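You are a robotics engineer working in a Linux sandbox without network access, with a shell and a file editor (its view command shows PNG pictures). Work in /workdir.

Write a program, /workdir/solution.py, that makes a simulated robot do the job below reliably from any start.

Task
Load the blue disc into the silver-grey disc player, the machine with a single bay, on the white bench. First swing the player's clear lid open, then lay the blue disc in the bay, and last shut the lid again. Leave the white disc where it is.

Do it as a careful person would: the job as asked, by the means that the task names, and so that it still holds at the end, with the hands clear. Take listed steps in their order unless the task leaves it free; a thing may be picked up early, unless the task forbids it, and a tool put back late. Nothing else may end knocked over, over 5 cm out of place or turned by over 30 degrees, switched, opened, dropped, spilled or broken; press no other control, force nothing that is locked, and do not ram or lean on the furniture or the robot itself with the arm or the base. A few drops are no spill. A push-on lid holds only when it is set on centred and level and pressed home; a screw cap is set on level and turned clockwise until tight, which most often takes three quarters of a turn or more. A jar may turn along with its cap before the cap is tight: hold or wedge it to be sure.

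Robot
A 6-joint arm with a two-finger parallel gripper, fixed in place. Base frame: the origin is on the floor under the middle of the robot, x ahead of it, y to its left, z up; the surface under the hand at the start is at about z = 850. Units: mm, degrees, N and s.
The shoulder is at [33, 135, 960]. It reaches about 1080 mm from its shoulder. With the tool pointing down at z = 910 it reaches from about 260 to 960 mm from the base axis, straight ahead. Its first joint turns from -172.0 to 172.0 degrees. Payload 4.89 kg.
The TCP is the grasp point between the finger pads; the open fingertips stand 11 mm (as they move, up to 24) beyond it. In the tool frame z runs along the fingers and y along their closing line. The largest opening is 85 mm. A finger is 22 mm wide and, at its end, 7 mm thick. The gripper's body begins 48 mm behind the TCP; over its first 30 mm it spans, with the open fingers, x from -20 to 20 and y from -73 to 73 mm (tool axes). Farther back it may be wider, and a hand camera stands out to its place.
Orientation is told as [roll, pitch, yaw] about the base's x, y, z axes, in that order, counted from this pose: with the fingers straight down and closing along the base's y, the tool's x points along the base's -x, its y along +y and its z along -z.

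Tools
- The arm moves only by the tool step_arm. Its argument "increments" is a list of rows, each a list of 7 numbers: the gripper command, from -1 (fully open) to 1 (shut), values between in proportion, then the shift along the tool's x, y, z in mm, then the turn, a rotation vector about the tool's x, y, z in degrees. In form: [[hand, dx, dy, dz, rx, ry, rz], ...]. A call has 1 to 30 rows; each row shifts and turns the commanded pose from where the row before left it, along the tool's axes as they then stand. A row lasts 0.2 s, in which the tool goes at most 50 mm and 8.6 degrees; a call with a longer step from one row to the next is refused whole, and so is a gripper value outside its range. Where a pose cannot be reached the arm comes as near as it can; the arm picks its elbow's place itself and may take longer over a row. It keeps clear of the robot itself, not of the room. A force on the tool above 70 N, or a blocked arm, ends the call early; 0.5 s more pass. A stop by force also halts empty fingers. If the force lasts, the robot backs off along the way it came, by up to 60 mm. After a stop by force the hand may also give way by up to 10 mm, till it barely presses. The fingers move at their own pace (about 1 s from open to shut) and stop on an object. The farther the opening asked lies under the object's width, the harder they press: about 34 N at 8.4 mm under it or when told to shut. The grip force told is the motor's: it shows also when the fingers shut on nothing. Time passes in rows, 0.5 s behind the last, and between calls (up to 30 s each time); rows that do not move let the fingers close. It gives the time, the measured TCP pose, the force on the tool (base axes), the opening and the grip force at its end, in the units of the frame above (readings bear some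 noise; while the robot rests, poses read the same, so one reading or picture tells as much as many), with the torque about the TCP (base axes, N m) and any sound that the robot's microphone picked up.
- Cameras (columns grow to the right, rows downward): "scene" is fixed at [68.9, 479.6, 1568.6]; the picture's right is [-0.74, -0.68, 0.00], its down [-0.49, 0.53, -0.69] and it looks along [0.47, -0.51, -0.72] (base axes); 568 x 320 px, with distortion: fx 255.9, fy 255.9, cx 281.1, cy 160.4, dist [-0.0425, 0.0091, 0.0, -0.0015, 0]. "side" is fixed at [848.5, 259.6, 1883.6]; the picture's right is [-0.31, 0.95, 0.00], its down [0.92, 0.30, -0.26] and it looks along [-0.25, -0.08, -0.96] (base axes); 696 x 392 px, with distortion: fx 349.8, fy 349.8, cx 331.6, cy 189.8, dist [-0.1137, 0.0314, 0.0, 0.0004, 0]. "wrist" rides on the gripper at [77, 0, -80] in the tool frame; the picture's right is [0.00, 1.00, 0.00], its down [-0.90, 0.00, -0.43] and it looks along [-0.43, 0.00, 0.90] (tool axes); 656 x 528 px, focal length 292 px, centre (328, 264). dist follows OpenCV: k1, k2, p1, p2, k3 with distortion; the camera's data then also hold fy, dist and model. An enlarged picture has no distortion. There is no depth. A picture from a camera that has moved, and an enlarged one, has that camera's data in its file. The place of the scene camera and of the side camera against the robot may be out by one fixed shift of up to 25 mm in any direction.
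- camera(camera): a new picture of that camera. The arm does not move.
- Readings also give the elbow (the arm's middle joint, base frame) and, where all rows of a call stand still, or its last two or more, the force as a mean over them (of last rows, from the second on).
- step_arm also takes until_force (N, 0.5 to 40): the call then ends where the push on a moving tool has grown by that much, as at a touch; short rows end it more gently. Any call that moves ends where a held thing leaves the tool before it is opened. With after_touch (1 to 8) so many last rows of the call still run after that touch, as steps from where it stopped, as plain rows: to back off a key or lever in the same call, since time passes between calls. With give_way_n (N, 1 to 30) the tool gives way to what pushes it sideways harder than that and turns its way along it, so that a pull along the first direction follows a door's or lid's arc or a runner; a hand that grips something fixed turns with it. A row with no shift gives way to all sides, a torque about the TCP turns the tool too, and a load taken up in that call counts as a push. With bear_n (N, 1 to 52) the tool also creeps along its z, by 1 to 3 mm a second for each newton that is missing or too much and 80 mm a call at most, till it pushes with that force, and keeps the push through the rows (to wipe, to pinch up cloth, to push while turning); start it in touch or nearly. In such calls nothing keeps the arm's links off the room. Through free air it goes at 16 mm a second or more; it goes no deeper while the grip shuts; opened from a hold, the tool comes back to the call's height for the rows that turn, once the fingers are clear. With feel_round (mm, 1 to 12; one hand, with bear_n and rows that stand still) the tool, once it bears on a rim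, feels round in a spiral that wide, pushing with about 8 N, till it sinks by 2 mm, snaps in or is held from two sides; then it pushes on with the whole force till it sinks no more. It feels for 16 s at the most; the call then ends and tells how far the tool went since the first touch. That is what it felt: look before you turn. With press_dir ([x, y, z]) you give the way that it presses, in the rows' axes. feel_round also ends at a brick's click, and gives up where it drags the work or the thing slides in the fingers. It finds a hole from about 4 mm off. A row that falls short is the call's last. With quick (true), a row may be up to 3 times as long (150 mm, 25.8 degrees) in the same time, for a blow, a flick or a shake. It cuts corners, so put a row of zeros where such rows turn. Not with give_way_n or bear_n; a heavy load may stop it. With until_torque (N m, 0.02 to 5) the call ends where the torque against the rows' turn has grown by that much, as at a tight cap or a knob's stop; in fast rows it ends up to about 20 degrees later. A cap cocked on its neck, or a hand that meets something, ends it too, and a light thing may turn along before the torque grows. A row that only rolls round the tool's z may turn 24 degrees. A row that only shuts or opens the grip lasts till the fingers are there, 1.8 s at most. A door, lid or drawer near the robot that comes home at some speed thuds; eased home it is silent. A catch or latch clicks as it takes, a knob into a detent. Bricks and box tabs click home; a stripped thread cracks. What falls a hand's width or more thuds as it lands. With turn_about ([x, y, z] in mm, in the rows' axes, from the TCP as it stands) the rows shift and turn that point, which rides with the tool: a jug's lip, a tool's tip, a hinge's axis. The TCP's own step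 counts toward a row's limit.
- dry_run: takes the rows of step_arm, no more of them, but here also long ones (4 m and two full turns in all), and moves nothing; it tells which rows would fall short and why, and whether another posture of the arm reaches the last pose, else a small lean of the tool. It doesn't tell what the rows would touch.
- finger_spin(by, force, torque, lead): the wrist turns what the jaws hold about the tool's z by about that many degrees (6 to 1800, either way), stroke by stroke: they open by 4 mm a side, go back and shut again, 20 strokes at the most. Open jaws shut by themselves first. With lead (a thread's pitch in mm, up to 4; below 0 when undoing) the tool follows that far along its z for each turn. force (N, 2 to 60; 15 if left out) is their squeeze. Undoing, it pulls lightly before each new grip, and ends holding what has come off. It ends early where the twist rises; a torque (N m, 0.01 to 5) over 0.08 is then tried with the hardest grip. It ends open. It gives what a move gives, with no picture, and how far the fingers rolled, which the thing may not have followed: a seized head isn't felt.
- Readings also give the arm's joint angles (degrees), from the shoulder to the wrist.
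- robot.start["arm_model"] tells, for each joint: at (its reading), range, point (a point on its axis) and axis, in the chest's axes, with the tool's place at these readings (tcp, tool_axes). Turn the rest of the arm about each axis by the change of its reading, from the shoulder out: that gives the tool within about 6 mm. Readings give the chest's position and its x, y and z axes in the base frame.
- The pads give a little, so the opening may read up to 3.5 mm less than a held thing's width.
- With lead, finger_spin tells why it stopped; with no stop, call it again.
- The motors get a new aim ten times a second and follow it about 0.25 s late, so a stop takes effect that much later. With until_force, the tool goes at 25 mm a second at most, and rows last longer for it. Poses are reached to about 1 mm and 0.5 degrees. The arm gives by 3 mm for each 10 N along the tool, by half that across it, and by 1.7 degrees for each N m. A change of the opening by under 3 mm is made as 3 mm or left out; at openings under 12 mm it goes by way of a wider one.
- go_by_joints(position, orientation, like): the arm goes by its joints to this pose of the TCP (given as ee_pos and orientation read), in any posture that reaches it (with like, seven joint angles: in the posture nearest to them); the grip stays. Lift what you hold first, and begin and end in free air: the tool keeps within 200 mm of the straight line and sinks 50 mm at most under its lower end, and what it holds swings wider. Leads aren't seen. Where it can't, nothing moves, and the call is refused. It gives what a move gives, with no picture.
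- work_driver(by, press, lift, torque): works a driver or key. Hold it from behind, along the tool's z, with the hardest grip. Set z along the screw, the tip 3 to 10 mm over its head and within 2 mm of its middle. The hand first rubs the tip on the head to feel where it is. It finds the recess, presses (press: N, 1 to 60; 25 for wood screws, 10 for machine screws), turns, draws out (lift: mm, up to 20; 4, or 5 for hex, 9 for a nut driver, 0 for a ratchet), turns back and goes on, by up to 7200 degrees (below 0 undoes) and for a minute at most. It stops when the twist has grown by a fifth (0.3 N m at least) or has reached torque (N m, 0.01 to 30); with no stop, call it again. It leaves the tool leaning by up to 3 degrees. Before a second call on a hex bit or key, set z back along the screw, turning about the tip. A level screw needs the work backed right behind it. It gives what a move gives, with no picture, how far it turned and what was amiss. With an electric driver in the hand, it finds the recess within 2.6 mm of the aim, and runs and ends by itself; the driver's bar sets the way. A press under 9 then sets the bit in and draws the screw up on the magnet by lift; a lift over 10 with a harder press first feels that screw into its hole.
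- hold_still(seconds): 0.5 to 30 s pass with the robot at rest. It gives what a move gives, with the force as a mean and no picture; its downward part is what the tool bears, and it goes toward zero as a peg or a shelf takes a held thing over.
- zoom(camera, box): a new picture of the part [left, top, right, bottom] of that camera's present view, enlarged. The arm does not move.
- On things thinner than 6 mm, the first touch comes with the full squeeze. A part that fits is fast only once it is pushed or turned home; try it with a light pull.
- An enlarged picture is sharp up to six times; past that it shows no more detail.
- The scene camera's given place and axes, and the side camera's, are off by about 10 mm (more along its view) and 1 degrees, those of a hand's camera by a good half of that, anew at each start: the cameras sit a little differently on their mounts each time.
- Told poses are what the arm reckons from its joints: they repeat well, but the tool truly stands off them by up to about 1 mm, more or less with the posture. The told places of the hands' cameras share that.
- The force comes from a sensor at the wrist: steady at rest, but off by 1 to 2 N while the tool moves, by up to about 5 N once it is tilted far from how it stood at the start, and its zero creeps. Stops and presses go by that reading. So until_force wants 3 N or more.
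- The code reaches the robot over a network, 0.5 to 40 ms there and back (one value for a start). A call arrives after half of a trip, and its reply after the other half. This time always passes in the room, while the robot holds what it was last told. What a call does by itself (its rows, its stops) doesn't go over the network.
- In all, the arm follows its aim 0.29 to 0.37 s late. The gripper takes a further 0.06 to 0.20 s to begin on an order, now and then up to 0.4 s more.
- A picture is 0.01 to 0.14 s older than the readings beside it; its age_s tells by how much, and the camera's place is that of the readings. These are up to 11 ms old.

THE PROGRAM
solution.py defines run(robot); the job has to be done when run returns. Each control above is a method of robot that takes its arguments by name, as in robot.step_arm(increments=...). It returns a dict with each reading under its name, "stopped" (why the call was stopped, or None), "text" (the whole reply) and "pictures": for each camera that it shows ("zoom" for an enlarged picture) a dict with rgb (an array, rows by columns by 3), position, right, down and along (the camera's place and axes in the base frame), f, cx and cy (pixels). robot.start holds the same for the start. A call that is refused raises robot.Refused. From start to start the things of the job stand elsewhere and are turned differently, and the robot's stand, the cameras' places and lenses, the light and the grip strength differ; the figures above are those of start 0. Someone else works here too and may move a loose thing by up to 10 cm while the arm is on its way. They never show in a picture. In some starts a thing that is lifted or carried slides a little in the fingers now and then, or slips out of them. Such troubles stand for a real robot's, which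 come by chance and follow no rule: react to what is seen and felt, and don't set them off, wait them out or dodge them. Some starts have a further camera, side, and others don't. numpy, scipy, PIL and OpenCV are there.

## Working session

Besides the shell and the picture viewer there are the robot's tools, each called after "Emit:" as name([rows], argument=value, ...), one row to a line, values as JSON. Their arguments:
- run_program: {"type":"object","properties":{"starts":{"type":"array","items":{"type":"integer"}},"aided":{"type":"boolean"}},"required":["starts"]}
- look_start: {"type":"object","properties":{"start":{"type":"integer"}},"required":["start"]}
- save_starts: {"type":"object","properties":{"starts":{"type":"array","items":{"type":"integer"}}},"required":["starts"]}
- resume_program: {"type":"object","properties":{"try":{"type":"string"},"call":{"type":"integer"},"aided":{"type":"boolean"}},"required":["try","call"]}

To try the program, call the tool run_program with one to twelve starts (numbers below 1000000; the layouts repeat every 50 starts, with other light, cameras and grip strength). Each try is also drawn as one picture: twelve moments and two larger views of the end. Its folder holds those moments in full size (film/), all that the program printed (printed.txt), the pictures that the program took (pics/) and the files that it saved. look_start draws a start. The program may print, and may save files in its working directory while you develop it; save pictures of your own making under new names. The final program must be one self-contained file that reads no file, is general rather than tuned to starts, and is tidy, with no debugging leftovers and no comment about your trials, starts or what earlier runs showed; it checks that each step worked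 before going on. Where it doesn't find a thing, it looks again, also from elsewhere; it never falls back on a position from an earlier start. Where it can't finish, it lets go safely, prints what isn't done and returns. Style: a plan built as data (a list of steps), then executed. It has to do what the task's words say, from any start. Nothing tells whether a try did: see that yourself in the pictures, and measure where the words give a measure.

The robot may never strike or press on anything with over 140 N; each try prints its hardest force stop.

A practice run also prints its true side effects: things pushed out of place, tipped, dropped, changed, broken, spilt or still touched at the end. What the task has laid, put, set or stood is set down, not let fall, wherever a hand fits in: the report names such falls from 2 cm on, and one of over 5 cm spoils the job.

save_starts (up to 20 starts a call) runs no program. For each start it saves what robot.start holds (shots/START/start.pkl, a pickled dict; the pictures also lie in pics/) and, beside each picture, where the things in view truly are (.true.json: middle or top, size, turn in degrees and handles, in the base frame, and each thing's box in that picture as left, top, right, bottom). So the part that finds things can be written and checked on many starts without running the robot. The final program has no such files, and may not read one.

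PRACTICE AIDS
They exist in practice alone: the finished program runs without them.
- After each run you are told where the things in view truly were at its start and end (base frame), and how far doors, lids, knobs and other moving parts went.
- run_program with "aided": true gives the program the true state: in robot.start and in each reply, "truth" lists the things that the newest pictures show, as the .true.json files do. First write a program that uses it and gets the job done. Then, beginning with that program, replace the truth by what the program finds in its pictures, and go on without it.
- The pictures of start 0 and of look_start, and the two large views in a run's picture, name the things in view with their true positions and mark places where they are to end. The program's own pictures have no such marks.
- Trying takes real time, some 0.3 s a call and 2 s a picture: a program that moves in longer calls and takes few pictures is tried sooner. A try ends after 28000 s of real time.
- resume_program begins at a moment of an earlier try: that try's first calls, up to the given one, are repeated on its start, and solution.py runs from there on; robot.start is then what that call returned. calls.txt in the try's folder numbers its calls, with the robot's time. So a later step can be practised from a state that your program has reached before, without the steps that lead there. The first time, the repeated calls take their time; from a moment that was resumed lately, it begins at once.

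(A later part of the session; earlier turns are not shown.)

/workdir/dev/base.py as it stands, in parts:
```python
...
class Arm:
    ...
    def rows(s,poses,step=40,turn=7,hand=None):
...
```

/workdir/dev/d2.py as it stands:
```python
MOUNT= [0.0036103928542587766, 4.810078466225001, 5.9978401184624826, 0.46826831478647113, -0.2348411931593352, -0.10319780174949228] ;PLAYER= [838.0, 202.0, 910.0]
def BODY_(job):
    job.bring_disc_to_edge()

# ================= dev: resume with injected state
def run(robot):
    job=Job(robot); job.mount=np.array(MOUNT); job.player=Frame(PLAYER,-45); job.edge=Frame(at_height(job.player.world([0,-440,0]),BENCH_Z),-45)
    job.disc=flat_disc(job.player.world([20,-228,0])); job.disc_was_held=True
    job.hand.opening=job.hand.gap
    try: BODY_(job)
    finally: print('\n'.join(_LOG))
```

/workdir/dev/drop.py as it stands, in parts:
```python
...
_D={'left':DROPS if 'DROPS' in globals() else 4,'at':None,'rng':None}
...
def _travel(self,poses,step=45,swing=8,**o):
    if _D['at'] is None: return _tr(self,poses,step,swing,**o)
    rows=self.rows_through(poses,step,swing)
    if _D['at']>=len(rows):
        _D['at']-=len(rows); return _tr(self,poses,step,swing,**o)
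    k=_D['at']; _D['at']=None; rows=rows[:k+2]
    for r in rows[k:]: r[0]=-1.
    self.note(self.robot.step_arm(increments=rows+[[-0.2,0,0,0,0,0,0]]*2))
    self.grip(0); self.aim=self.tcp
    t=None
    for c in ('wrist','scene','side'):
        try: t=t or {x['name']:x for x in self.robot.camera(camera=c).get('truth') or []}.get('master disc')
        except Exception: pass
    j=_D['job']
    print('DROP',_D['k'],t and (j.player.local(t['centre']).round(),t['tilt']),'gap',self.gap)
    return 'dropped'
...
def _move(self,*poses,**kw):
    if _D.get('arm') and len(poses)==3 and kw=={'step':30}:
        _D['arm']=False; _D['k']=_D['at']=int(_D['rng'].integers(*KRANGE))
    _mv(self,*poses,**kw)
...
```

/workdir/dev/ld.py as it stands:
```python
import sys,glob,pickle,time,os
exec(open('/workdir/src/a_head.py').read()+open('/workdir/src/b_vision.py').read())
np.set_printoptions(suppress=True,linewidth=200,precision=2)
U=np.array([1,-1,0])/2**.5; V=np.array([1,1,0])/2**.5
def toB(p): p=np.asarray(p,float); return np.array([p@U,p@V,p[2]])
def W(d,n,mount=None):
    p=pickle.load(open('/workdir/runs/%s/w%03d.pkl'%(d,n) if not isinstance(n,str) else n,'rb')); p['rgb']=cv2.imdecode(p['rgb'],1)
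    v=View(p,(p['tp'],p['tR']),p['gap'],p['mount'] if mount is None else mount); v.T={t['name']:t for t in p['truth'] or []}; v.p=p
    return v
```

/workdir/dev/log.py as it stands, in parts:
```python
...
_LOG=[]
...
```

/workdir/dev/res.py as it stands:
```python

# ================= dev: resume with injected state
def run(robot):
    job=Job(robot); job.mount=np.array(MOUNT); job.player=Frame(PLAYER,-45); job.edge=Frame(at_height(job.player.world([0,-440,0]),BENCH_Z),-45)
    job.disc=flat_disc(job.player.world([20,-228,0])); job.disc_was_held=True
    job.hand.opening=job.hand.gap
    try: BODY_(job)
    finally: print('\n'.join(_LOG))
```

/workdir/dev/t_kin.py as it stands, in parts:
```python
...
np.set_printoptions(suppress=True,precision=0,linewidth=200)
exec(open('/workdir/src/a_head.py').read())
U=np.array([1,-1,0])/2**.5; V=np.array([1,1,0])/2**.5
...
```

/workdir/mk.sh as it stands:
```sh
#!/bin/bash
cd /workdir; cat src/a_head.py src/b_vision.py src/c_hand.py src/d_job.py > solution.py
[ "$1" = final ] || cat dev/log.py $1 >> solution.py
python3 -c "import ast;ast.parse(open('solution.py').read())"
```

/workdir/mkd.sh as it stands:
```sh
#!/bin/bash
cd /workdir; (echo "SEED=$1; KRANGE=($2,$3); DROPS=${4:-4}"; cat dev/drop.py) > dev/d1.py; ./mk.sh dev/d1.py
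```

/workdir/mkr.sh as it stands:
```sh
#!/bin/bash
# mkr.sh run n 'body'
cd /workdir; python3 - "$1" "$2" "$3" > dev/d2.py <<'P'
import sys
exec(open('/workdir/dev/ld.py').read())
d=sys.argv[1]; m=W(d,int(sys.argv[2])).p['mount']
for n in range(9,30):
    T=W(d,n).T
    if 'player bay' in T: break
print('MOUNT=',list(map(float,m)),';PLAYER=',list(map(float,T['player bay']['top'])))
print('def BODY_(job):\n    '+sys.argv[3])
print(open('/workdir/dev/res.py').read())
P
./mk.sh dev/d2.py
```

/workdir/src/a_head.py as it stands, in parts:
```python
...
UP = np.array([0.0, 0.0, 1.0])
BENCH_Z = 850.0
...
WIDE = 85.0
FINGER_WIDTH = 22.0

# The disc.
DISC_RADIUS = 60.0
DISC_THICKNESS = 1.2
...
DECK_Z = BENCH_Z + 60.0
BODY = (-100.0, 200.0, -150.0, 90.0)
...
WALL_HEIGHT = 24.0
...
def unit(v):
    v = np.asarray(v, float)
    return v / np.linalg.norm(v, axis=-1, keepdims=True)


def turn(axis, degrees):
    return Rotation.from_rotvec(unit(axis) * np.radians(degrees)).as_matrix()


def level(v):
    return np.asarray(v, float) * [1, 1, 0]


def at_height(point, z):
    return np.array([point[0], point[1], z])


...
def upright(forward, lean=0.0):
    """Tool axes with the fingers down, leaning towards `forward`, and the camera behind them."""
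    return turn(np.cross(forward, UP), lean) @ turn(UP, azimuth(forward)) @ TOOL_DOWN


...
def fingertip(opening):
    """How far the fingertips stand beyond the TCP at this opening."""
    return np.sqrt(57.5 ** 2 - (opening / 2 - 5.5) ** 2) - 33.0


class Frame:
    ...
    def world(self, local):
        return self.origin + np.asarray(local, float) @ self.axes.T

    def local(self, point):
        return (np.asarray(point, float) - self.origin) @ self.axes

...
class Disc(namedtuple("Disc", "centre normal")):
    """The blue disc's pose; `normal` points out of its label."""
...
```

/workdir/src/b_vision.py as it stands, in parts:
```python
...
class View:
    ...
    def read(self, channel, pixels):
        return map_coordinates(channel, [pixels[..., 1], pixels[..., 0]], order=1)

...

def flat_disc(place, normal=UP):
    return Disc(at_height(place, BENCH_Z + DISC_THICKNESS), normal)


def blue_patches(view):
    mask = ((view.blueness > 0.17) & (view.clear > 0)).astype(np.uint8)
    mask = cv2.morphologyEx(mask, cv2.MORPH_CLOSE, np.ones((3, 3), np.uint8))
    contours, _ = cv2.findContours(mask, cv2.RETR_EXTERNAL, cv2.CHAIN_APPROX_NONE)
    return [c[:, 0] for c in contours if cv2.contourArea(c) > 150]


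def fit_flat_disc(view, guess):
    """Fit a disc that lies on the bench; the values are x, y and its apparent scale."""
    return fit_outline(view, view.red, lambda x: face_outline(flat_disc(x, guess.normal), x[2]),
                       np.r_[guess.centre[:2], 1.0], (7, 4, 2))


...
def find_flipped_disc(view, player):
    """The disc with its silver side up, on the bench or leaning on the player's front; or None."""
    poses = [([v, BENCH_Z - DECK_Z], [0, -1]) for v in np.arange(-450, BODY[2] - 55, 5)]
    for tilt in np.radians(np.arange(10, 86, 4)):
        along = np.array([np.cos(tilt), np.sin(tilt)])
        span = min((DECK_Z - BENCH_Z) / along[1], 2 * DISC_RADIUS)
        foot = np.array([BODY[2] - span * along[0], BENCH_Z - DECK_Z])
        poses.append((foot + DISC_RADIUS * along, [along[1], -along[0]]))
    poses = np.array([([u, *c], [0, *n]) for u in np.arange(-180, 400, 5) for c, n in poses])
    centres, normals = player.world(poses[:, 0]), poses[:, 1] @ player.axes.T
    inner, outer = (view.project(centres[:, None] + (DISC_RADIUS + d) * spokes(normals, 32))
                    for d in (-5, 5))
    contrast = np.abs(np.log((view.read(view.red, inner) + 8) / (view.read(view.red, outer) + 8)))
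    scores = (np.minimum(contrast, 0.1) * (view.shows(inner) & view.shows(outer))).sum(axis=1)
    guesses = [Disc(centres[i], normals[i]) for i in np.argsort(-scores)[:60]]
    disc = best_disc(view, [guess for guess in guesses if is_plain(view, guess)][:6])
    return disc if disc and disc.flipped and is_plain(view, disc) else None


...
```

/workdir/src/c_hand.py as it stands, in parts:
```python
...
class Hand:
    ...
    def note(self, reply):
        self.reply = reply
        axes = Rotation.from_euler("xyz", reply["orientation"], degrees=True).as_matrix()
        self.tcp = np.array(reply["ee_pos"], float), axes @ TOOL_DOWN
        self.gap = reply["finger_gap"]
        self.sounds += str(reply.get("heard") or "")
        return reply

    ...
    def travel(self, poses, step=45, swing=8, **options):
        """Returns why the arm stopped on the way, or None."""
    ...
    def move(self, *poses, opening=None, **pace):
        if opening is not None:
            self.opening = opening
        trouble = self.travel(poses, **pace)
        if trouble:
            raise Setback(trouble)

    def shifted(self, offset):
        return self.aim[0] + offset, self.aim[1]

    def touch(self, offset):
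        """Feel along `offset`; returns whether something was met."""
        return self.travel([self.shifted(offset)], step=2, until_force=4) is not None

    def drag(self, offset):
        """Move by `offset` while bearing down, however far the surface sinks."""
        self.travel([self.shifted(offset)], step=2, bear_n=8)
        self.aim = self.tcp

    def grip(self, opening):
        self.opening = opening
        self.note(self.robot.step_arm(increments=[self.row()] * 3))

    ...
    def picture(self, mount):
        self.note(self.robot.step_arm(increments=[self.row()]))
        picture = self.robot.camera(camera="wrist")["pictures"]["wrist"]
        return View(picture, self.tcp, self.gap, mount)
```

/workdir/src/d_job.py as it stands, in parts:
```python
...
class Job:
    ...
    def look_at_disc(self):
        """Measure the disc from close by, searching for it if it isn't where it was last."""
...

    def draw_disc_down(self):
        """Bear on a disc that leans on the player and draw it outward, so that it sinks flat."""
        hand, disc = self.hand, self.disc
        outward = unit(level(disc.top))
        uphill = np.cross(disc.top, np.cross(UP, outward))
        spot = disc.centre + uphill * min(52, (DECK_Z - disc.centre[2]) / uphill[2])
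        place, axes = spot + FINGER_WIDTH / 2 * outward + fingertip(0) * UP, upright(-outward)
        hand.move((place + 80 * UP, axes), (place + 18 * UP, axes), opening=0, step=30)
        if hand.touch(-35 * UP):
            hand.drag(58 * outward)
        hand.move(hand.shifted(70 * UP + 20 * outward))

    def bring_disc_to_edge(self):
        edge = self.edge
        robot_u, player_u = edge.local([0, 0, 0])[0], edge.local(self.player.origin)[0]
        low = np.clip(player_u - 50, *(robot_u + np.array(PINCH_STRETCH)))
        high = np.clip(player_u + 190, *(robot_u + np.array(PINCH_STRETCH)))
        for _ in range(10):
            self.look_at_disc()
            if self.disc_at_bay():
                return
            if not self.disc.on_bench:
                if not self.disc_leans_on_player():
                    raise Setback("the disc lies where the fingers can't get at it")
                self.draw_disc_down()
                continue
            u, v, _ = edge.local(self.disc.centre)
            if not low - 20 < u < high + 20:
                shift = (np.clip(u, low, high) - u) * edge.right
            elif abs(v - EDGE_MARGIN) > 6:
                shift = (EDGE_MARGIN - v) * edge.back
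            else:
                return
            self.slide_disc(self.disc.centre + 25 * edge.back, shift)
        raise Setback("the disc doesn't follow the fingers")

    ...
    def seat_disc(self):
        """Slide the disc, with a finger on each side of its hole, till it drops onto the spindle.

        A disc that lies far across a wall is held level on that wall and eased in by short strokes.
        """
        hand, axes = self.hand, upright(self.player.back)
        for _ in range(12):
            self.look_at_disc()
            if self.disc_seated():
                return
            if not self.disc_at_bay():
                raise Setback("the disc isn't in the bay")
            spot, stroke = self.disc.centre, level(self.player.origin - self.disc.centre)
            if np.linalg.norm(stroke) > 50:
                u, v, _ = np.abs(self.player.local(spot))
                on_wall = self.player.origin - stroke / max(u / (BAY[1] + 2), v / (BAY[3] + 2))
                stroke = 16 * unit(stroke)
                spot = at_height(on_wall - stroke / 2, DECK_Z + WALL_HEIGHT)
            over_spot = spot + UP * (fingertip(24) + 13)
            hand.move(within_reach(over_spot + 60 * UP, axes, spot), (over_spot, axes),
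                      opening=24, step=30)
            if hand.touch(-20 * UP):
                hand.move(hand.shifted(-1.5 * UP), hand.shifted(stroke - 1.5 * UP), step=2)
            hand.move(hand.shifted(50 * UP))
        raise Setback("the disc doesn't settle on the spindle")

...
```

```bash
cd /workdir && cat > /tmp/body.txt <<'E'
job.look_at_disc(); hand,disc=job.hand,job.disc; P=job.player
    def st(s):
        T={t['name']:t for t in hand.robot.camera(camera='wrist')['truth']}.get('master disc')
        print(s,(P.local(hand.tcp[0])-[0,0,fingertip(0)]).round(1),(np.array(hand.reply['ft_force'])@P.axes).round(1),T and (P.local(T['centre']).round(1),T['tilt']),hand.reply['stopped'])
    outward = unit(level(disc.top)); uphill = np.cross(disc.top, np.cross(UP, outward))
    spot = disc.centre + uphill * min(52, (DECK_Z - disc.centre[2]) / uphill[2])
    place, axes = spot + FINGER_WIDTH / 2 * outward + fingertip(0) * UP, upright(-outward)
    hand.move((place + 80 * UP, axes), (place + 18 * UP, axes), opening=0, step=30); st('above')
    hand.touch(-35*UP); st('touch'); hand.picture(job.mount)
    hand.move(hand.shifted(-2.5*disc.top),step=2); st('press')
    for k in range(6):
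        hand.move(hand.shifted(4*unit(outward-0.5*UP)),step=2); st('drag')
    hand.picture(job.mount)
E
./mkr.sh 020_start23 27 "$(cat /tmp/body.txt)"
```

```text
(no output)
```

Emit:
resume_program(try="020_start23", call=122, aided=true)

```text
start 23: the program ran to its end; ended at 199 s after 25 calls; force stops 0; side effects: none; picture: runs/022_start23/film.png
truly, at the start (base frame, mm): player lid middle [835.0, 199.0, 936.0], turned to -0.0 degrees (shut 0.0, open 100.0); master disc middle [641.0, -82.0, 851.0], turned -167.0 degrees; player bay top [838.0, 202.0, 910.0], turned -45.0 degrees; copier power switch middle [392.0, 459.0, 931.0], slid to 0.0 (shut 0.0, open 14.0); copier start button middle [555.0, 301.0, 928.0], slid to -0.0 (shut 0.0, open 3.0); disc master lid middle [502.0, 535.0, 951.0], turned to -0.0 degrees (shut 0.0, open 100.0); blank disc middle [399.0, 188.0, 851.0], turned -45.0 degrees
truly, at the end (base frame, mm): player lid middle [900.0, 264.0, 1019.0], turned to 95.6 degrees (shut 0.0, open 100.0); master disc middle [722.0, 56.0, 886.0], turned 66.0 degrees; player bay top [838.0, 202.0, 910.0], turned -45.0 degrees; player skip button middle [752.0, 116.0, 913.0], slid to -0.0 (shut 0.0, open 3.0); player stop button middle [787.0, 80.0, 913.0], slid to -0.0 (shut 0.0, open 3.0); player play button middle [716.0, 151.0, 913.0], slid to -0.0 (shut 0.0, open 3.0); disc player middle [852.0, 145.0, 891.0], turned -45.0 degrees; store bench second drawer middle [594.0, 71.0, 727.0], slid to 0.0 (shut 0.0, open 360.0); copier start button middle [555.0, 301.0, 928.0], slid to -0.0 (shut 0.0, open 3.0); player mains cord middle [981.0, 250.0, 876.0]; blank disc middle [399.0, 188.0, 851.0], turned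 -45.0 degrees; disc copy lid middle [633.0, 403.0, 951.0], turned to -0.0 degrees (shut 0.0, open 100.0); player mains plug middle [1068.0, 255.0, 905.0], turned -45.0 degrees; sponge middle [909.0, -321.0, 866.0]; disc copier middle [541.0, 442.0, 898.0], turned -45.0 degrees
truly, parts that move: player lid turns from 0 (shut) to 100 (open) degrees: -0 at the start, -0 to 95.6 on the way, 95.6 at the end; copier power switch slides from 0 (shut) to 14 (open) mm: 0 at the start, 0 to 0 on the way, 0 at the end; copier start button slides from 0 (shut) to 3 (open) mm: -0 at the start, -0 to -0 on the way, -0 at the end; disc master lid turns from 0 (shut) to 100 (open) degrees: -0 at the start, -0 to -0 on the way, -0 at the end; player skip button slides from 0 (shut) to 3 (open) mm: -0 at the start, -0 to -0 on the way, -0 at the end; player stop button slides from 0 (shut) to 3 (open) mm: -0 at the start, -0 to -0 on the way, -0 at the end; player play button slides from 0 (shut) to 3 (open) mm: -0 at the start, -0 to -0 on the way, -0 at the end; player power switch slides from 0 (shut) to 14 (open) mm: 0 at the start, 0 to 0 on the way, 0 at the end
w1 disc [  21.1 -185.2  -24.1] tilt 36.2 err [ 0.5 -0.6 -0.1]
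above [  21.7 -163.1   17.6] [ 0.9 -0.5  1.7] (array([  20.5, -184.6,  -24. ]), 144) None
touch [  21.9 -163.5   -0.7] [0.1 0.1 2.1] (array([  21.2, -185.3,  -24. ]), 144) stopped in row 13: the force on the tool changed by as much as was asked; the commanded pose now lies on the row's line, as far along as the tool got
press [  22.  -163.3   -0.8] [-1.7 -2.8  5.7] (array([  21.2, -185.3,  -24. ]), 144) None
drag [  21.8 -164.9   -1.8] [-0.1 -0.7  6.5] (array([  21.2, -185.3,  -24. ]), 144) None
drag [  22.6 -168.9   -4.7] [ 0.4 -0.3  4.1] (array([  21.2, -185.3,  -24. ]), 144) None
drag [  22.1 -172.9   -7.7] [0.4 0.5 2.6] (array([  21.2, -185.3,  -24. ]), 144) None
drag [  22.4 -176.7  -10. ] [0.4 0.1 1. ] (array([  21.2, -185.3,  -24. ]), 144) None
drag [  22.6 -180.1  -11.2] [0.1 0.4 1.3] (array([  21.2, -185.3,  -24. ]), 144) None
drag [  22.1 -183.6  -13.1] [-0.   0.3  1.6] (array([  21.2, -185.3,  -24. ]), 144) None
w1 disc [  21.1 -185.2  -24.1] tilt 36.2 err [ 0.5 -0.6 -0.1]
```

```bash
cd /workdir && python3 - <<'E'
p='src/d_job.py'; s=open(p).read()
a=s.index("    def draw_disc_down"); b=s.index("    def bring_disc_to_edge")
s=s[:a]+'''    def draw_disc_down(self):
        """Hook a corner of the fingertips into the hole of a leaning disc and lead it down flat."""
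        hand, tilt = self.hand, self.disc.tilt
        axes = upright(self.player.back, min(tilt - 55, 0)) @ turn(UP, 45)
        place = self.disc.centre - axes @ [*FINGER_CORNER, fingertip(0)]
        hand.move((place + 90 * UP - 20 * self.player.back, axes), (place + 6 * UP, axes),
                  opening=0, step=30)
        if hand.touch(-16 * UP):
            path = [leaning(self.player, 0, t).centre for t in np.linspace(tilt, 0.6 * min(tilt, 30), 8)]
            hand.move(*(hand.shifted(point - path[0] - UP) for point in path), step=3)
        hand.move(hand.shifted(70 * UP - 20 * self.player.back))

'''+s[b:]
open(p,'w').write(s)
p='src/a_head.py'; s=open(p).read()
s=s.replace("FINGER_WIDTH = 22.0\n","FINGER_CORNER = (-11.0, 7.0)\n")
s=s.rstrip()+'''


def flat_disc(place, normal=UP):
    return Disc(at_height(place, BENCH_Z + DISC_THICKNESS), normal)


def leaning(player, u, tilt):
    """A disc, label down, that stands on the bench and leans on the player's front."""
    sin, cos = np.sin(np.radians(tilt)), np.cos(np.radians(tilt))
    beyond_centre = min((DECK_Z - BENCH_Z) / sin - DISC_RADIUS, DISC_RADIUS)
    centre = [u, BODY[2] - beyond_centre * cos, BENCH_Z - DECK_Z + DISC_RADIUS * sin]
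    return Disc(player.world(centre), sin * player.back - cos * UP)


'''
open(p,'w').write(s)
p='src/b_vision.py'; s=open(p).read()
a=s.index("def flat_disc"); b=s.index("def blue_patches"); s=s[:a]+s[b:]
a=s.index("    poses = [([v, BENCH_Z"); b=s.index("    inner, outer = (view")
s=s[:a]+'''    row = [flat_disc(player.world([0, v, 0]), -UP) for v in np.arange(-450, BODY[2] - 55, 5)]
    row += [leaning(player, 0, tilt) for tilt in np.r_[10:30:4, 30:40:2, 40:86:4]]
    poses = [Disc(centre + u * player.right, normal)
             for centre, normal in row for u in np.arange(-180, 400, 5)]
    centres, normals = np.moveaxis(np.array(poses), 1, 0)
'''+s[b:]
s=s.replace("guesses = [Disc(centres[i], normals[i]) for i in np.argsort(-scores)[:60]]","guesses = [poses[i] for i in np.argsort(-scores)[:60]]")
open(p,'w').write(s)
p='src/c_hand.py'; s=open(p).read()
a=s.index("    def drag"); b=s.index("    def grip"); s=s[:a]+s[b:]
open(p,'w').write(s)
p='dev/res.py'; s=open(p).read()
s=s.replace("finally: print('\\n'.join(_LOG))","finally: print(_LOG[-1])")
open(p,'w').write(s)
E
./mkr.sh 020_start23 27 'job.bring_disc_to_edge()'
```

```text
(no output)
```

Emit:
resume_program(try="020_start23", call=122, aided=true)

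```text
start 23: the program crashed; ended at 205 s after 13 calls; force stops 0; side effects: disc master is still touched; disc master does not stay where it was left; picture: runs/023_start23/film.png
truly, at the start (base frame, mm): player lid middle [835.0, 199.0, 936.0], turned to -0.0 degrees (shut 0.0, open 100.0); master disc middle [641.0, -82.0, 851.0], turned -167.0 degrees; player bay top [838.0, 202.0, 910.0], turned -45.0 degrees; copier power switch middle [392.0, 459.0, 931.0], slid to 0.0 (shut 0.0, open 14.0); copier start button middle [555.0, 301.0, 928.0], slid to -0.0 (shut 0.0, open 3.0); disc master lid middle [502.0, 535.0, 951.0], turned to -0.0 degrees (shut 0.0, open 100.0); blank disc middle [399.0, 188.0, 851.0], turned -45.0 degrees
truly, at the end (base frame, mm): player lid middle [900.0, 264.0, 1019.0], turned to 95.6 degrees (shut 0.0, open 100.0); master disc middle [714.0, 43.0, 881.0], turned 65.0 degrees; player bay top [838.0, 202.0, 910.0], turned -45.0 degrees; player skip button middle [752.0, 116.0, 913.0], slid to -0.0 (shut 0.0, open 3.0); player stop button middle [787.0, 80.0, 913.0], slid to -0.0 (shut 0.0, open 3.0); player play button middle [716.0, 151.0, 913.0], slid to -0.0 (shut 0.0, open 3.0); disc player middle [852.0, 145.0, 891.0], turned -45.0 degrees; store bench second drawer middle [594.0, 71.0, 727.0], slid to 0.0 (shut 0.0, open 360.0); copier start button middle [555.0, 301.0, 928.0], slid to -0.0 (shut 0.0, open 3.0); blank disc middle [399.0, 188.0, 851.0], turned -45.0 degrees; player mains cord middle [981.0, 250.0, 876.0]; disc copy lid middle [633.0, 403.0, 951.0], turned to -0.0 degrees (shut 0.0, open 100.0); sponge middle [909.0, -321.0, 866.0]; player mains plug middle [1068.0, 255.0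, 905.0], turned -45.0 degrees; disc copier middle [541.0, 442.0, 898.0], turned -45.0 degrees
truly, parts that move: player lid turns from 0 (shut) to 100 (open) degrees: -0 at the start, -0 to 95.6 on the way, 95.6 at the end; copier power switch slides from 0 (shut) to 14 (open) mm: 0 at the start, 0 to 0 on the way, 0 at the end; copier start button slides from 0 (shut) to 3 (open) mm: -0 at the start, -0 to -0 on the way, -0 at the end; disc master lid turns from 0 (shut) to 100 (open) degrees: -0 at the start, -0 to -0 on the way, -0 at the end; player skip button slides from 0 (shut) to 3 (open) mm: -0 at the start, -0 to -0 on the way, -0 at the end; player stop button slides from 0 (shut) to 3 (open) mm: -0 at the start, -0 to -0 on the way, -0 at the end; player play button slides from 0 (shut) to 3 (open) mm: -0 at the start, -0 to -0 on the way, -0 at the end; player power switch slides from 0 (shut) to 14 (open) mm: 0 at the start, 0 to 0 on the way, 0 at the end
w1 disc [  21.1 -184.8  -23.9] tilt 35.5 err [ 0.6 -0.2  0.1]
w2 disc [  22.5 -191.2  -26. ] tilt 33.5 err [-0.2 -0.2 -0. ]
w2 disc [  22.5 -191.2  -26. ] tilt 33.5 err [-0.2 -0.2 -0. ]
Traceback (most recent call last):
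  File "solution.py", line 1024, in run
    try: BODY_(job)
         ~~~~~^^^^^
  File "solution.py", line 1017, in BODY_
    job.bring_disc_to_edge()
    ~~~~~~~~~~~~~~~~~~~~~~^^
  File "solution.py", line 791, in bring_disc_to_edge
    self.draw_disc_down()
    ~~~~~~~~~~~~~~~~~~~^^
  File "solution.py", line 776, in draw_disc_down
    hand.move(*(hand.shifted(point - path[0] - UP) for point in path), step=3)
    ~~~~~~~~~^^^^^^^^^^^^^^^^^^^^^^^^^^^^^^^^^^^^^^^^^^^^^^^^^^^^^^^^^^^^^^^^^
  File "solution.py", line 547, in move
    raise Setback(trouble)
<run_path>.Setback: the arm fell short of its aim
```

```bash
cd /workdir && cat > /tmp/body.txt <<'E'
job.look_at_disc(); hand,disc=job.hand,job.disc; P=job.player; tilt=disc.tilt
    axes = upright(P.back, min(tilt - 55, 0)) @ turn(UP, 45); C=np.array([*FINGER_CORNER, fingertip(0)])
    def st(s):
        T={t['name']:t for t in hand.robot.camera(camera='wrist')['truth']}.get('master disc')
        print(s,(P.local(hand.tcp[0]+hand.tcp[1]@C)).round(1),(np.array(hand.reply['ft_force'])@P.axes).round(1),T and (P.local(T['centre']).round(1),T['tilt']),(hand.reply['stopped'] or '')[:20])
    place = disc.centre - axes @ C
    hand.move((place + 90 * UP - 20 * P.back, axes), (place + 6 * UP, axes), opening=0, step=30); st('above')
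    hand.touch(-16*UP); st('touch'); hand.picture(job.mount)
    path = [leaning(P, 0, t).centre for t in np.linspace(tilt, 0.6 * min(tilt, 30), 12)]
    for pose in [hand.shifted(point - path[0] - UP) for point in path]:
        hand.travel([pose],step=3); st('drag')
    hand.picture(job.mount)
E
./mkr.sh 020_start23 27 "$(cat /tmp/body.txt)"
```

```text
(no output)
```

Emit:
resume_program(try="020_start23", call=122, aided=true)

```text
start 23: the program ran to its end; ended at 203 s after 35 calls; force stops 0; side effects: disc master is still touched; picture: runs/024_start23/film.png
truly, at the start (base frame, mm): player lid middle [835.0, 199.0, 936.0], turned to -0.0 degrees (shut 0.0, open 100.0); master disc middle [641.0, -82.0, 851.0], turned -167.0 degrees; player bay top [838.0, 202.0, 910.0], turned -45.0 degrees; copier power switch middle [392.0, 459.0, 931.0], slid to 0.0 (shut 0.0, open 14.0); copier start button middle [555.0, 301.0, 928.0], slid to -0.0 (shut 0.0, open 3.0); disc master lid middle [502.0, 535.0, 951.0], turned to -0.0 degrees (shut 0.0, open 100.0); blank disc middle [399.0, 188.0, 851.0], turned -45.0 degrees
truly, at the end (base frame, mm): player lid middle [900.0, 264.0, 1019.0], turned to 95.6 degrees (shut 0.0, open 100.0); master disc middle [715.0, 46.0, 882.0], turned 66.0 degrees; player bay top [838.0, 202.0, 910.0], turned -45.0 degrees; player skip button middle [752.0, 116.0, 913.0], slid to -0.0 (shut 0.0, open 3.0); player stop button middle [787.0, 80.0, 913.0], slid to -0.0 (shut 0.0, open 3.0); player play button middle [716.0, 151.0, 913.0], slid to -0.0 (shut 0.0, open 3.0); disc player middle [852.0, 145.0, 891.0], turned -45.0 degrees; store bench second drawer middle [594.0, 71.0, 727.0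], slid to 0.0 (shut 0.0, open 360.0); copier start button middle [555.0, 301.0, 928.0], slid to -0.0 (shut 0.0, open 3.0); blank disc middle [399.0, 188.0, 851.0], turned -45.0 degrees; player mains cord middle [981.0, 250.0, 876.0]; disc copy lid middle [633.0, 403.0, 951.0], turned to -0.0 degrees (shut 0.0, open 100.0); sponge middle [909.0, -321.0, 866.0]; player mains plug middle [1068.0, 255.0, 905.0], turned -45.0 degrees; disc copier middle [541.0, 442.0, 898.0], turned -45.0 degrees
truly, parts that move: player lid turns from 0 (shut) to 100 (open) degrees: -0 at the start, -0 to 95.6 on the way, 95.6 at the end; copier power switch slides from 0 (shut) to 14 (open) mm: 0 at the start, 0 to 0 on the way, 0 at the end; copier start button slides from 0 (shut) to 3 (open) mm: -0 at the start, -0 to -0 on the way, -0 at the end; disc master lid turns from 0 (shut) to 100 (open) degrees: -0 at the start, -0 to -0 on the way, -0 at the end; player skip button slides from 0 (shut) to 3 (open) mm: -0 at the start, -0 to -0 on the way, -0 at the end; player stop button slides from 0 (shut) to 3 (open) mm: -0 at the start, -0 to -0 on the way, -0 at the end; player play button slides from 0 (shut) to 3 (open) mm: -0 at the start, -0 to -0 on the way, -0 at the end; player power switch slides from 0 (shut) to 14 (open) mm: 0 at the start, 0 to 0 on the way, 0 at the end
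w1 disc [  21.1 -184.8  -23.9] tilt 35.5 err [ 0.6 -0.2  0.1]
above [  21.7 -185.6  -17.7] [-1.1 -0.7  2.2] (array([  20.5, -184.6,  -24. ]), 144) 
touch [  22.5 -185.2  -28.9] [-0.5 -0.4  3. ] (array([  21.2, -185.3,  -24. ]), 144) stopped in row 8: th
drag [  22.5 -185.2  -29.1] [-0.4 -0.9  4.5] (array([  21.2, -185.3,  -24. ]), 144) 
drag [  21.8 -188.9  -31. ] [-1.1  0.3  4. ] (array([  21.9, -187.4,  -25. ]), 145) 
drag [  22.5 -193.7  -32.2] [-0.8  0.6  4.7] (array([  22.6, -190.9,  -26. ]), 146) 
drag [  22.4 -199.   -33.3] [-0.9  1.3  4. ] (array([  22.6, -193.7,  -27. ]), 147) 
drag [  22.6 -202.3  -34. ] [-0.2  1.3  5.9] (array([  22.6, -196.6,  -28. ]), 148) 
drag [  22.2 -203.4  -34.7] [ 0.1 -0.4  8.1] (array([  22.6, -196.6,  -28. ]), 148) 
drag [  22.5 -204.4  -35.7] [-0.9 -0.1  9.1] (array([  22.6, -196.6,  -28. ]), 148) 
drag [  22.7 -205.   -36.1] [ 0.4 -0.4 10.6] (array([  22.6, -196.6,  -28. ]), 148) 
drag [  22.7 -205.6  -36.8] [-0.1 -0.5 12.3] (array([  22.6, -196.6,  -28. ]), 148) 
drag [  22.8 -206.   -37.2] [ 0.  -0.3 15. ] (array([  22.6, -196.6,  -28. ]), 148) 
drag [  23.  -206.2  -37.4] [-1.1 -0.8 19.4] (array([  23.3, -197.3,  -28. ]), 148) 
drag [  23.1 -206.4  -37.5] [-1.3 -1.2 22.2] (array([  23.3, -197.3,  -28. ]), 148) 
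w1 disc [  21.1 -184.8  -23.9] tilt 35.5 err [ 0.6 -0.2  0.1]
```

```bash
cd /workdir && python3 - <<'E'
p='src/d_job.py'; s=open(p).read()
a=s.index("            path = [leaning("); b=s.index("        hand.move(hand.shifted(70 * UP - 20")
s=s[:a]+'''            sink = leaning(self.player, 0, min(tilt, 30)).centre - leaning(self.player, 0, tilt).centre
            off_deck = 1.25 * sink - 10 * self.player.back - 2.5 * UP
            path = [-1.5 * UP, off_deck, off_deck - 6 * self.player.back - 12 * UP]
            hand.travel([hand.shifted(offset) for offset in path], step=3, until_force=12)
'''+s[b:]
open(p,'w').write(s)
E
./mkr.sh 020_start23 27 'job.bring_disc_to_edge()'
```

```text
(no output)
```

Emit:
resume_program(try="020_start23", call=122, aided=true)

```text
start 23: the program ran to its end; ended at 250 s after 43 calls; force stops 0; side effects: none; picture: runs/025_start23/film.png
truly, at the start (base frame, mm): player lid middle [835.0, 199.0, 936.0], turned to -0.0 degrees (shut 0.0, open 100.0); master disc middle [641.0, -82.0, 851.0], turned -167.0 degrees; player bay top [838.0, 202.0, 910.0], turned -45.0 degrees; copier power switch middle [392.0, 459.0, 931.0], slid to 0.0 (shut 0.0, open 14.0); copier start button middle [555.0, 301.0, 928.0], slid to -0.0 (shut 0.0, open 3.0); disc master lid middle [502.0, 535.0, 951.0], turned to -0.0 degrees (shut 0.0, open 100.0); blank disc middle [399.0, 188.0, 851.0], turned -45.0 degrees
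truly, at the end (base frame, mm): player lid middle [900.0, 264.0, 1019.0], turned to 95.6 degrees (shut 0.0, open 100.0); master disc middle [563.0, -118.0, 851.0], turned 64.0 degrees; player bay top [838.0, 202.0, 910.0], turned -45.0 degrees; player stop button middle [787.0, 80.0, 913.0], slid to -0.0 (shut 0.0, open 3.0); player skip button middle [752.0, 116.0, 913.0], slid to -0.0 (shut 0.0, open 3.0); player play button middle [716.0, 151.0, 913.0], slid to -0.0 (shut 0.0, open 3.0); store bench second drawer middle [594.0, 71.0, 727.0], slid to 0.0 (shut 0.0, open 360.0); blank disc middle [399.0, 188.0, 851.0], turned -45.0 degrees; disc player middle [852.0, 145.0, 891.0], turned -45.0 degrees; copier start button middle [555.0, 301.0, 928.0], slid to -0.0 (shut 0.0, open 3.0); sponge middle [909.0, -321.0, 866.0]
truly, parts that move: player lid turns from 0 (shut) to 100 (open) degrees: -0 at the start, -0 to 95.6 on the way, 95.6 at the end; copier power switch slides from 0 (shut) to 14 (open) mm: 0 at the start, 0 to 0 on the way, 0 at the end; copier start button slides from 0 (shut) to 3 (open) mm: -0 at the start, -0 to -0 on the way, -0 at the end; disc master lid turns from 0 (shut) to 100 (open) degrees: -0 at the start, -0 to -0 on the way, -0 at the end; player skip button slides from 0 (shut) to 3 (open) mm: -0 at the start, -0 to -0 on the way, -0 at the end; player stop button slides from 0 (shut) to 3 (open) mm: -0 at the start, -0 to -0 on the way, -0 at the end; player play button slides from 0 (shut) to 3 (open) mm: -0 at the start, -0 to -0 on the way, -0 at the end; player power switch slides from 0 (shut) to 14 (open) mm: 0 at the start, 0 to 0 on the way, 0 at the end
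w1 disc [  21.1 -185.1  -24. ] tilt 36.0 err [ 0.6 -0.6  0. ]
w2 disc [  22.4 -190.1  -25.5] tilt 33.8 err [0.5 0.2 0.5]
w3 disc [  23.  -198.6  -28.3] tilt 30.8 err [ 1.1  0.1 -0.3]
w8 disc [  32.  -420.4  -58.8] tilt 0.0 err [0.2 0.3 0.2]
```

```bash
cd /workdir && python3 - <<'E'
p='dev/drop.py'; s=open(p).read()
a=s.index("    k=_D['at']; _D['at']=None"); b=s.index("    self.grip(0)")
s=s[:a]+'''    k=_D['at']; _D['at']=None; f=k-int(k); rows=rows[:int(k)+1]; rows[-1]=[rows[-1][0]]+[x*f for x in rows[-1][1:]]
    self.note(self.robot.step_arm(increments=rows))
    self.note(self.robot.step_arm(increments=[[0.4,0,0,0,0,0,0]]*2))
    self.note(self.robot.step_arm(increments=[[0.4,0,0,-120,0,0,0],[0.4,0,0,0,0,0,0]],quick=True))
'''+s[b:]
s=s.replace("_D['k']=_D['at']=int(_D['rng'].integers(*KRANGE))","_D['k']=_D['at']=round(_D['rng'].uniform(*KRANGE),1)")
s=s.replace("if _D['at']>=len(rows):","if int(_D['at'])>=len(rows):")
open(p,'w').write(s)
E
./mkd.sh 0 6 10
```

```text
(no output)
```

Emit:
run_program(starts=[62,63,64,65], aided=true)

```text
start 62: the program ran to its end; ended at 187 s after 127 calls; force stops 0; side effects: none; picture: runs/026_start62/film.png
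truly, at the start (base frame, mm): player lid middle [799.0, 163.0, 936.0], turned to -0.0 degrees (shut 0.0, open 100.0); master disc middle [459.0, -23.0, 851.0], turned -79.0 degrees; player bay top [803.0, 166.0, 910.0], turned -45.0 degrees
truly, at the end (base frame, mm): player lid middle [800.0, 164.0, 936.0], turned to -0.0 degrees (shut 0.0, open 100.0); master disc middle [803.0, 168.0, 919.0], turned -53.0 degrees; player bay top [803.0, 167.0, 910.0], turned -45.0 degrees; player skip button middle [716.0, 80.0, 913.0], slid to -0.0 (shut 0.0, open 3.0); player stop button middle [752.0, 45.0, 913.0], slid to -0.0 (shut 0.0, open 3.0); player play button middle [681.0, 116.0, 913.0], slid to -0.0 (shut 0.0, open 3.0); disc player middle [817.0, 110.0, 891.0], turned -45.0 degrees; player power switch middle [907.0, 69.0, 916.0], slid to -0.0 (shut 0.0, open 14.0); player mains cord middle [946.0, 215.0, 876.0]; copier start button middle [520.0, 265.0, 928.0], slid to -0.0 (shut 0.0, open 3.0); disc copy lid middle [598.0, 368.0, 951.0], turned to -0.0 degrees (shut 0.0, open 100.0); player mains plug middle [1033.0, 220.0, 905.0], turned -45.0 degrees
truly, parts that move: player lid turns from 0 (shut) to 100 (open) degrees: -0 at the start, -0 to 95.5 on the way, -0 at the end; copier start button slides from 0 (shut) to 3 (open) mm: -0 at the start, -0 to -0 on the way, -0 at the end; player play button slides from 0 (shut) to 3 (open) mm: -0 at the start, -0 to -0 on the way, -0 at the end; player skip button slides from 0 (shut) to 3 (open) mm: -0 at the start, -0 to -0 on the way, -0 at the end; player stop button slides from 0 (shut) to 3 (open) mm: -0 at the start, -0 to -0 on the way, -0 at the end; store bench second drawer slides from 0 (shut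) to 360 (open) mm: 0 at the start, 0 to 0 on the way, 0 at the end; disc copy lid turns from 0 (shut) to 100 (open) degrees: -0 at the start, -0 to -0 on the way, -0 at the end; copier power switch slides from 0 (shut) to 14 (open) mm: 0 at the start, 0 to 0 on the way, 0 at the end
DROP 9.9 (array([  7., -25.,  16.]), 7) gap 0.0
Could not lay the disc in the bay: dropped
   t 109.5 tcp [ 114. -134.  148.]
w22 disc [  6.5 -25.3  16.7] tilt 7.3 err [-0.6 -0.   0.7]
w23 disc [  6.5 -25.3  16.7] tilt 7.3 err [-0.6 -0.   0.7]
w24 disc [  4.8 -17.8  15.6] tilt 7.4 err [0.4 0.2 0.6]
w25 disc [  4.7 -15.5  11.2] tilt 9.3 err [0.3 0.2 0.2]
The blue disc is in the player and the lid is shut.

start 63: the program ran to its end; ended at 395 s after 270 calls; force stops 0; side effects: none; picture: runs/026_start63/film.png
truly, at the start (base frame, mm): player lid middle [835.0, 270.0, 936.0], turned to -0.0 degrees (shut 0.0, open 100.0); master disc middle [585.0, 129.0, 851.0], turned -144.0 degrees; player bay top [838.0, 273.0, 910.0], turned -45.0 degrees
truly, at the end (base frame, mm): player lid middle [835.0, 270.0, 936.0], turned to -0.0 degrees (shut 0.0, open 100.0); master disc middle [837.0, 272.0, 919.0], turned -80.0 degrees; player bay top [838.0, 273.0, 910.0], turned -45.0 degrees; player skip button middle [752.0, 186.0, 913.0], slid to -0.0 (shut 0.0, open 3.0); player stop button middle [787.0, 151.0, 913.0], slid to -0.0 (shut 0.0, open 3.0); player play button middle [716.0, 222.0, 913.0], slid to -0.0 (shut 0.0, open 3.0); disc player middle [852.0, 216.0, 891.0], turned -45.0 degrees; player power switch middle [943.0, 175.0, 916.0], slid to 0.0 (shut 0.0, open 14.0); player mains cord middle [981.0, 321.0, 876.0]; copier start button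 middle [555.0, 371.0, 928.0], slid to -0.0 (shut 0.0, open 3.0); disc copy lid middle [633.0, 474.0, 951.0], turned to -0.0 degrees (shut 0.0, open 100.0); player mains plug middle [1068.0, 326.0, 905.0], turned -45.0 degrees
truly, parts that move: player lid turns from 0 (shut) to 100 (open) degrees: -0 at the start, -0 to 95.7 on the way, -0 at the end; player play button slides from 0 (shut) to 3 (open) mm: -0 at the start, -0 to -0 on the way, -0 at the end; player skip button slides from 0 (shut) to 3 (open) mm: -0 at the start, -0 to -0 on the way, -0 at the end; player stop button slides from 0 (shut) to 3 (open) mm: -0 at the start, -0 to -0 on the way, -0 at the end; copier start button slides from 0 (shut) to 3 (open) mm: -0 at the start, -0 to -0 on the way, -0 at the end; disc copy lid turns from 0 (shut) to 100 (open) degrees: -0 at the start, -0 to -0 on the way, -0 at the end; store bench second drawer slides from 0 (shut) to 360 (open) mm: 0 at the start, 0 to 0 on the way, 0 at the end; player power switch slides from 0 (shut) to 14 (open) mm: 0 at the start, 0 to 0 on the way, 0 at the end
DROP 7.7 (array([  17., -199.,  -29.]), 31) gap 0.0
Could not lay the disc in the bay: dropped
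   t 117.6 tcp [ 119. -198.  148.]
w24 disc [  17.  -199.7  -28.2] tilt 31.0 err [ 0.2 -0.4  0.8]
DROP 8.5 (array([  19., -214.,  -59.]), 0) gap 0.0
Could not lay the disc in the bay: dropped
   t 191.6 tcp [ 117. -175.  149.]
DROP 8.9 (array([  5., -66.,  21.]), 11) gap 0.0
Could not lay the disc in the bay: dropped
   t 247.4 tcp [ 115. -163.  148.]
w41 disc [  4.6 -65.2  21.1] tilt 11.2 err [-0.1  0.5  0.1]
w42 disc [  4.7 -65.   21.1] tilt 11.2 err [0.  0.7 0.1]
w43 disc [  4.9 -55.4  20.5] tilt 7.5 err [0.2 0.4 0.5]
w45 disc [  4.8 -46.   19.1] tilt 7.4 err [ 0.  -0.1  0.1]
w46 disc [  4.6 -41.5  18.6] tilt 7.5 err [0.  0.1 0.6]
w47 disc [  4.2 -35.4  17.6] tilt 7.4 err [ 0.1  0.2 -0.4]
w48 disc [  4.  -29.   16.9] tilt 7.5 err [ 0.   0.8 -0.1]
w49 disc [  3.5 -22.6  15.9] tilt 7.6 err [-0.4 -0.1 -0.1]
w50 disc [  3.  -14.2  10.8] tilt 9.5 err [ 0.2  0.1 -0.2]
w51 disc [ 0.9 -3.8 11. ] tilt 9.8 err [-0.3  0.5 -0. ]
The blue disc is in the player and the lid is shut.

start 64: the program ran to its end; ended at 449 s after 288 calls; force stops 0; side effects: none; picture: runs/026_start64/film.png
truly, at the start (base frame, mm): player lid middle [799.0, 305.0, 936.0], turned to -0.0 degrees (shut 0.0, open 100.0); master disc middle [649.0, -42.0, 851.0], turned 104.0 degrees; player bay top [802.0, 308.0, 910.0], turned -45.0 degrees
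truly, at the end (base frame, mm): player lid middle [800.0, 305.0, 936.0], turned to -0.0 degrees (shut 0.0, open 100.0); master disc middle [803.0, 309.0, 919.0], turned -71.0 degrees; player bay top [803.0, 308.0, 910.0], turned -45.0 degrees; player skip button middle [716.0, 222.0, 913.0], slid to -0.0 (shut 0.0, open 3.0); player stop button middle [752.0, 186.0, 913.0], slid to -0.0 (shut 0.0, open 3.0); player play button middle [681.0, 257.0, 913.0], slid to -0.0 (shut 0.0, open 3.0); disc player middle [817.0, 251.0, 891.0], turned -45.0 degrees; player power switch middle [907.0, 210.0, 916.0], slid to 0.0 (shut 0.0, open 14.0); player mains cord middle [946.0, 356.0, 876.0]; copier start button middle [520.0, 407.0, 928.0], slid to -0.0 (shut 0.0, open 3.0); disc copy lid middle [598.0, 509.0, 951.0], turned to -0.0 degrees (shut 0.0, open 100.0); player mains plug middle [1033.0, 361.0, 905.0], turned -45.0 degrees
truly, parts that move: player lid turns from 0 (shut) to 100 (open) degrees: -0 at the start, -0 to 95.9 on the way, -0 at the end; player stop button slides from 0 (shut) to 3 (open) mm: -0 at the start, -0 to -0 on the way, -0 at the end; player skip button slides from 0 (shut) to 3 (open) mm: -0 at the start, -0 to -0 on the way, -0 at the end; player play button slides from 0 (shut) to 3 (open) mm: -0 at the start, -0 to -0 on the way, -0 at the end; player power switch slides from 0 (shut) to 14 (open) mm: 0 at the start, 0 to 0 on the way, 0 at the end; store bench second drawer slides from 0 (shut) to 360 (open) mm: 0 at the start, 0 to 0 on the way, 0 at the end; copier start button slides from 0 (shut) to 3 (open) mm: -0 at the start, -0 to -0 on the way, -0 at the end; disc copy lid turns from 0 (shut) to 100 (open) degrees: -0 at the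 start, -0 to -0 on the way, -0 at the end
DROP 6.0 (array([  34., -230.,  -59.]), 180) gap 0.0
Could not lay the disc in the bay: dropped
   t 104.8 tcp [ 124. -246.  147.]
DROP 8.3 (array([  19., -212.,  -59.]), 0) gap 0.0
Could not lay the disc in the bay: dropped
   t 172.5 tcp [ 118. -179.  146.]
DROP 6.5 (array([  30., -227.,  -59.]), 180) gap 0.0
Could not lay the disc in the bay: dropped
   t 228.6 tcp [ 122. -231.  147.]
DROP 9.0 (array([  7., -65.,  21.]), 12) gap 0.0
Could not lay the disc in the bay: dropped
   t 296.4 tcp [ 115. -160.  149.]
w43 disc [  6.6 -65.3  20. ] tilt 12.0 err [-0.3 -0.4 -1. ]
w44 disc [  6.4 -65.3  19.8] tilt 11.9 err [-0.5 -0.4 -1.2]
w45 disc [  6.1 -56.5  19.4] tilt 7.7 err [-0.8 -0.1 -0.6]
w47 disc [  5.2 -46.4  17.7] tilt 7.6 err [-0.9  0.6 -1.3]
w48 disc [  5.  -41.2  17.2] tilt 7.6 err [-1.   0.4 -0.8]
w49 disc [  4.8 -35.9  16.4] tilt 7.6 err [-0.6  0.7 -1.6]
w50 disc [  4.3 -30.8  15.6] tilt 7.7 err [-1.  -0.2 -1.4]
w51 disc [  4.  -23.7  14.8] tilt 7.7 err [-0.5  0.6 -1.2]
w52 disc [  3.5 -18.3  13.7] tilt 7.7 err [-1.3  0.4 -2.3]
w53 disc [  2.8 -14.8   9.3] tilt 9.2 err [-1.2  0.6 -1.7]
The blue disc is in the player and the lid is shut.

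start 65: the program ran to its end; ended at 237 s after 162 calls; force stops 0; side effects: none; picture: runs/026_start65/film.png
truly, at the start (base frame, mm): player lid middle [835.0, 270.0, 936.0], turned to -0.0 degrees (shut 0.0, open 100.0); master disc middle [676.0, 20.0, 851.0], turned -102.0 degrees; player bay top [838.0, 273.0, 910.0], turned -45.0 degrees
truly, at the end (base frame, mm): player lid middle [835.0, 270.0, 936.0], turned to -0.0 degrees (shut 0.0, open 100.0); master disc middle [838.0, 273.0, 919.0], turned -76.0 degrees; player bay top [838.0, 273.0, 910.0], turned -45.0 degrees; player skip button middle [752.0, 186.0, 913.0], slid to -0.0 (shut 0.0, open 3.0); player stop button middle [787.0, 151.0, 913.0], slid to -0.0 (shut 0.0, open 3.0); player play button middle [716.0, 222.0, 913.0], slid to -0.0 (shut 0.0, open 3.0); disc player middle [852.0, 216.0, 891.0], turned -45.0 degrees; player power switch middle [943.0, 175.0, 916.0], slid to 0.0 (shut 0.0, open 14.0); player mains cord middle [981.0, 321.0, 876.0]; copier start button middle [555.0, 371.0, 928.0], slid to -0.0 (shut 0.0, open 3.0); disc copy lid middle [633.0, 474.0, 951.0], turned to -0.0 degrees (shut 0.0, open 100.0); player mains plug middle [1068.0, 326.0, 905.0], turned -45.0 degrees
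truly, parts that move: player lid turns from 0 (shut) to 100 (open) degrees: -0 at the start, -0 to 95.9 on the way, -0 at the end; player stop button slides from 0 (shut) to 3 (open) mm: -0 at the start, -0 to -0 on the way, -0 at the end; player skip button slides from 0 (shut) to 3 (open) mm: -0 at the start, -0 to -0 on the way, -0 at the end; player play button slides from 0 (shut) to 3 (open) mm: -0 at the start, -0 to -0 on the way, -0 at the end; player power switch slides from 0 (shut) to 14 (open) mm: 0 at the start, 0 to 0 on the way, 0 at the end; copier start button slides from 0 (shut) to 3 (open) mm: -0 at the start, -0 to -0 on the way, -0 at the end; store bench second drawer slides from 0 (shut) to 360 (open) mm: 0 at the start, 0 to 0 on the way, 0 at the end; disc copy lid turns from 0 (shut) to 100 (open) degrees: -0 at the start, -0 to -0 on the way, -0 at the end
DROP 9.3 (array([  1., -45.,  19.]), 7) gap 0.0
Could not lay the disc in the bay: dropped
   t 105.2 tcp [ 114. -151.  148.]
w22 disc [  1.3 -44.6  18.7] tilt 7.4 err [ 0.2  0.5 -0.3]
w23 disc [  1.3 -44.6  18.8] tilt 7.4 err [ 0.1  0.5 -0.2]
w24 disc [  1.5 -39.4  18.2] tilt 7.4 err [0.4 0.3 0.2]
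w25 disc [  1.  -34.8  17.7] tilt 7.4 err [ 0.   0.5 -0.3]
w26 disc [  1.1 -28.3  16.8] tilt 7.4 err [-0.4 -0.3 -0.2]
w27 disc [  0.7 -22.   16.2] tilt 7.4 err [ 0.3 -0.1  0.2]
w28 disc [  0.7 -15.5  15. ] tilt 7.7 err [ 0.1  0.7 -0. ]
w29 disc [  0.9 -15.   10.9] tilt 9.4 err [ 0.5 -0.2 -0.1]
w30 disc [ 0.4 -5.4 11.4] tilt 10.2 err [0.5 0.2 0.4]
The blue disc is in the player and the lid is shut.
```

```bash
cd /workdir && python3 - <<'E'
p='src/d_job.py'; s=open(p).read()
s=s.replace('''                spot = at_height(on_wall - stroke / 2, DECK_Z + WALL_HEIGHT)
''','''                spot = at_height(on_wall - stroke / 2, DECK_Z + WALL_HEIGHT)
            else:
                stroke -= UP * max(stroke @ self.disc.top, 0)
''')
open(p,'w').write(s)
E
./mkd.sh 0 8.55 8.85
```

```text
(no output)
```

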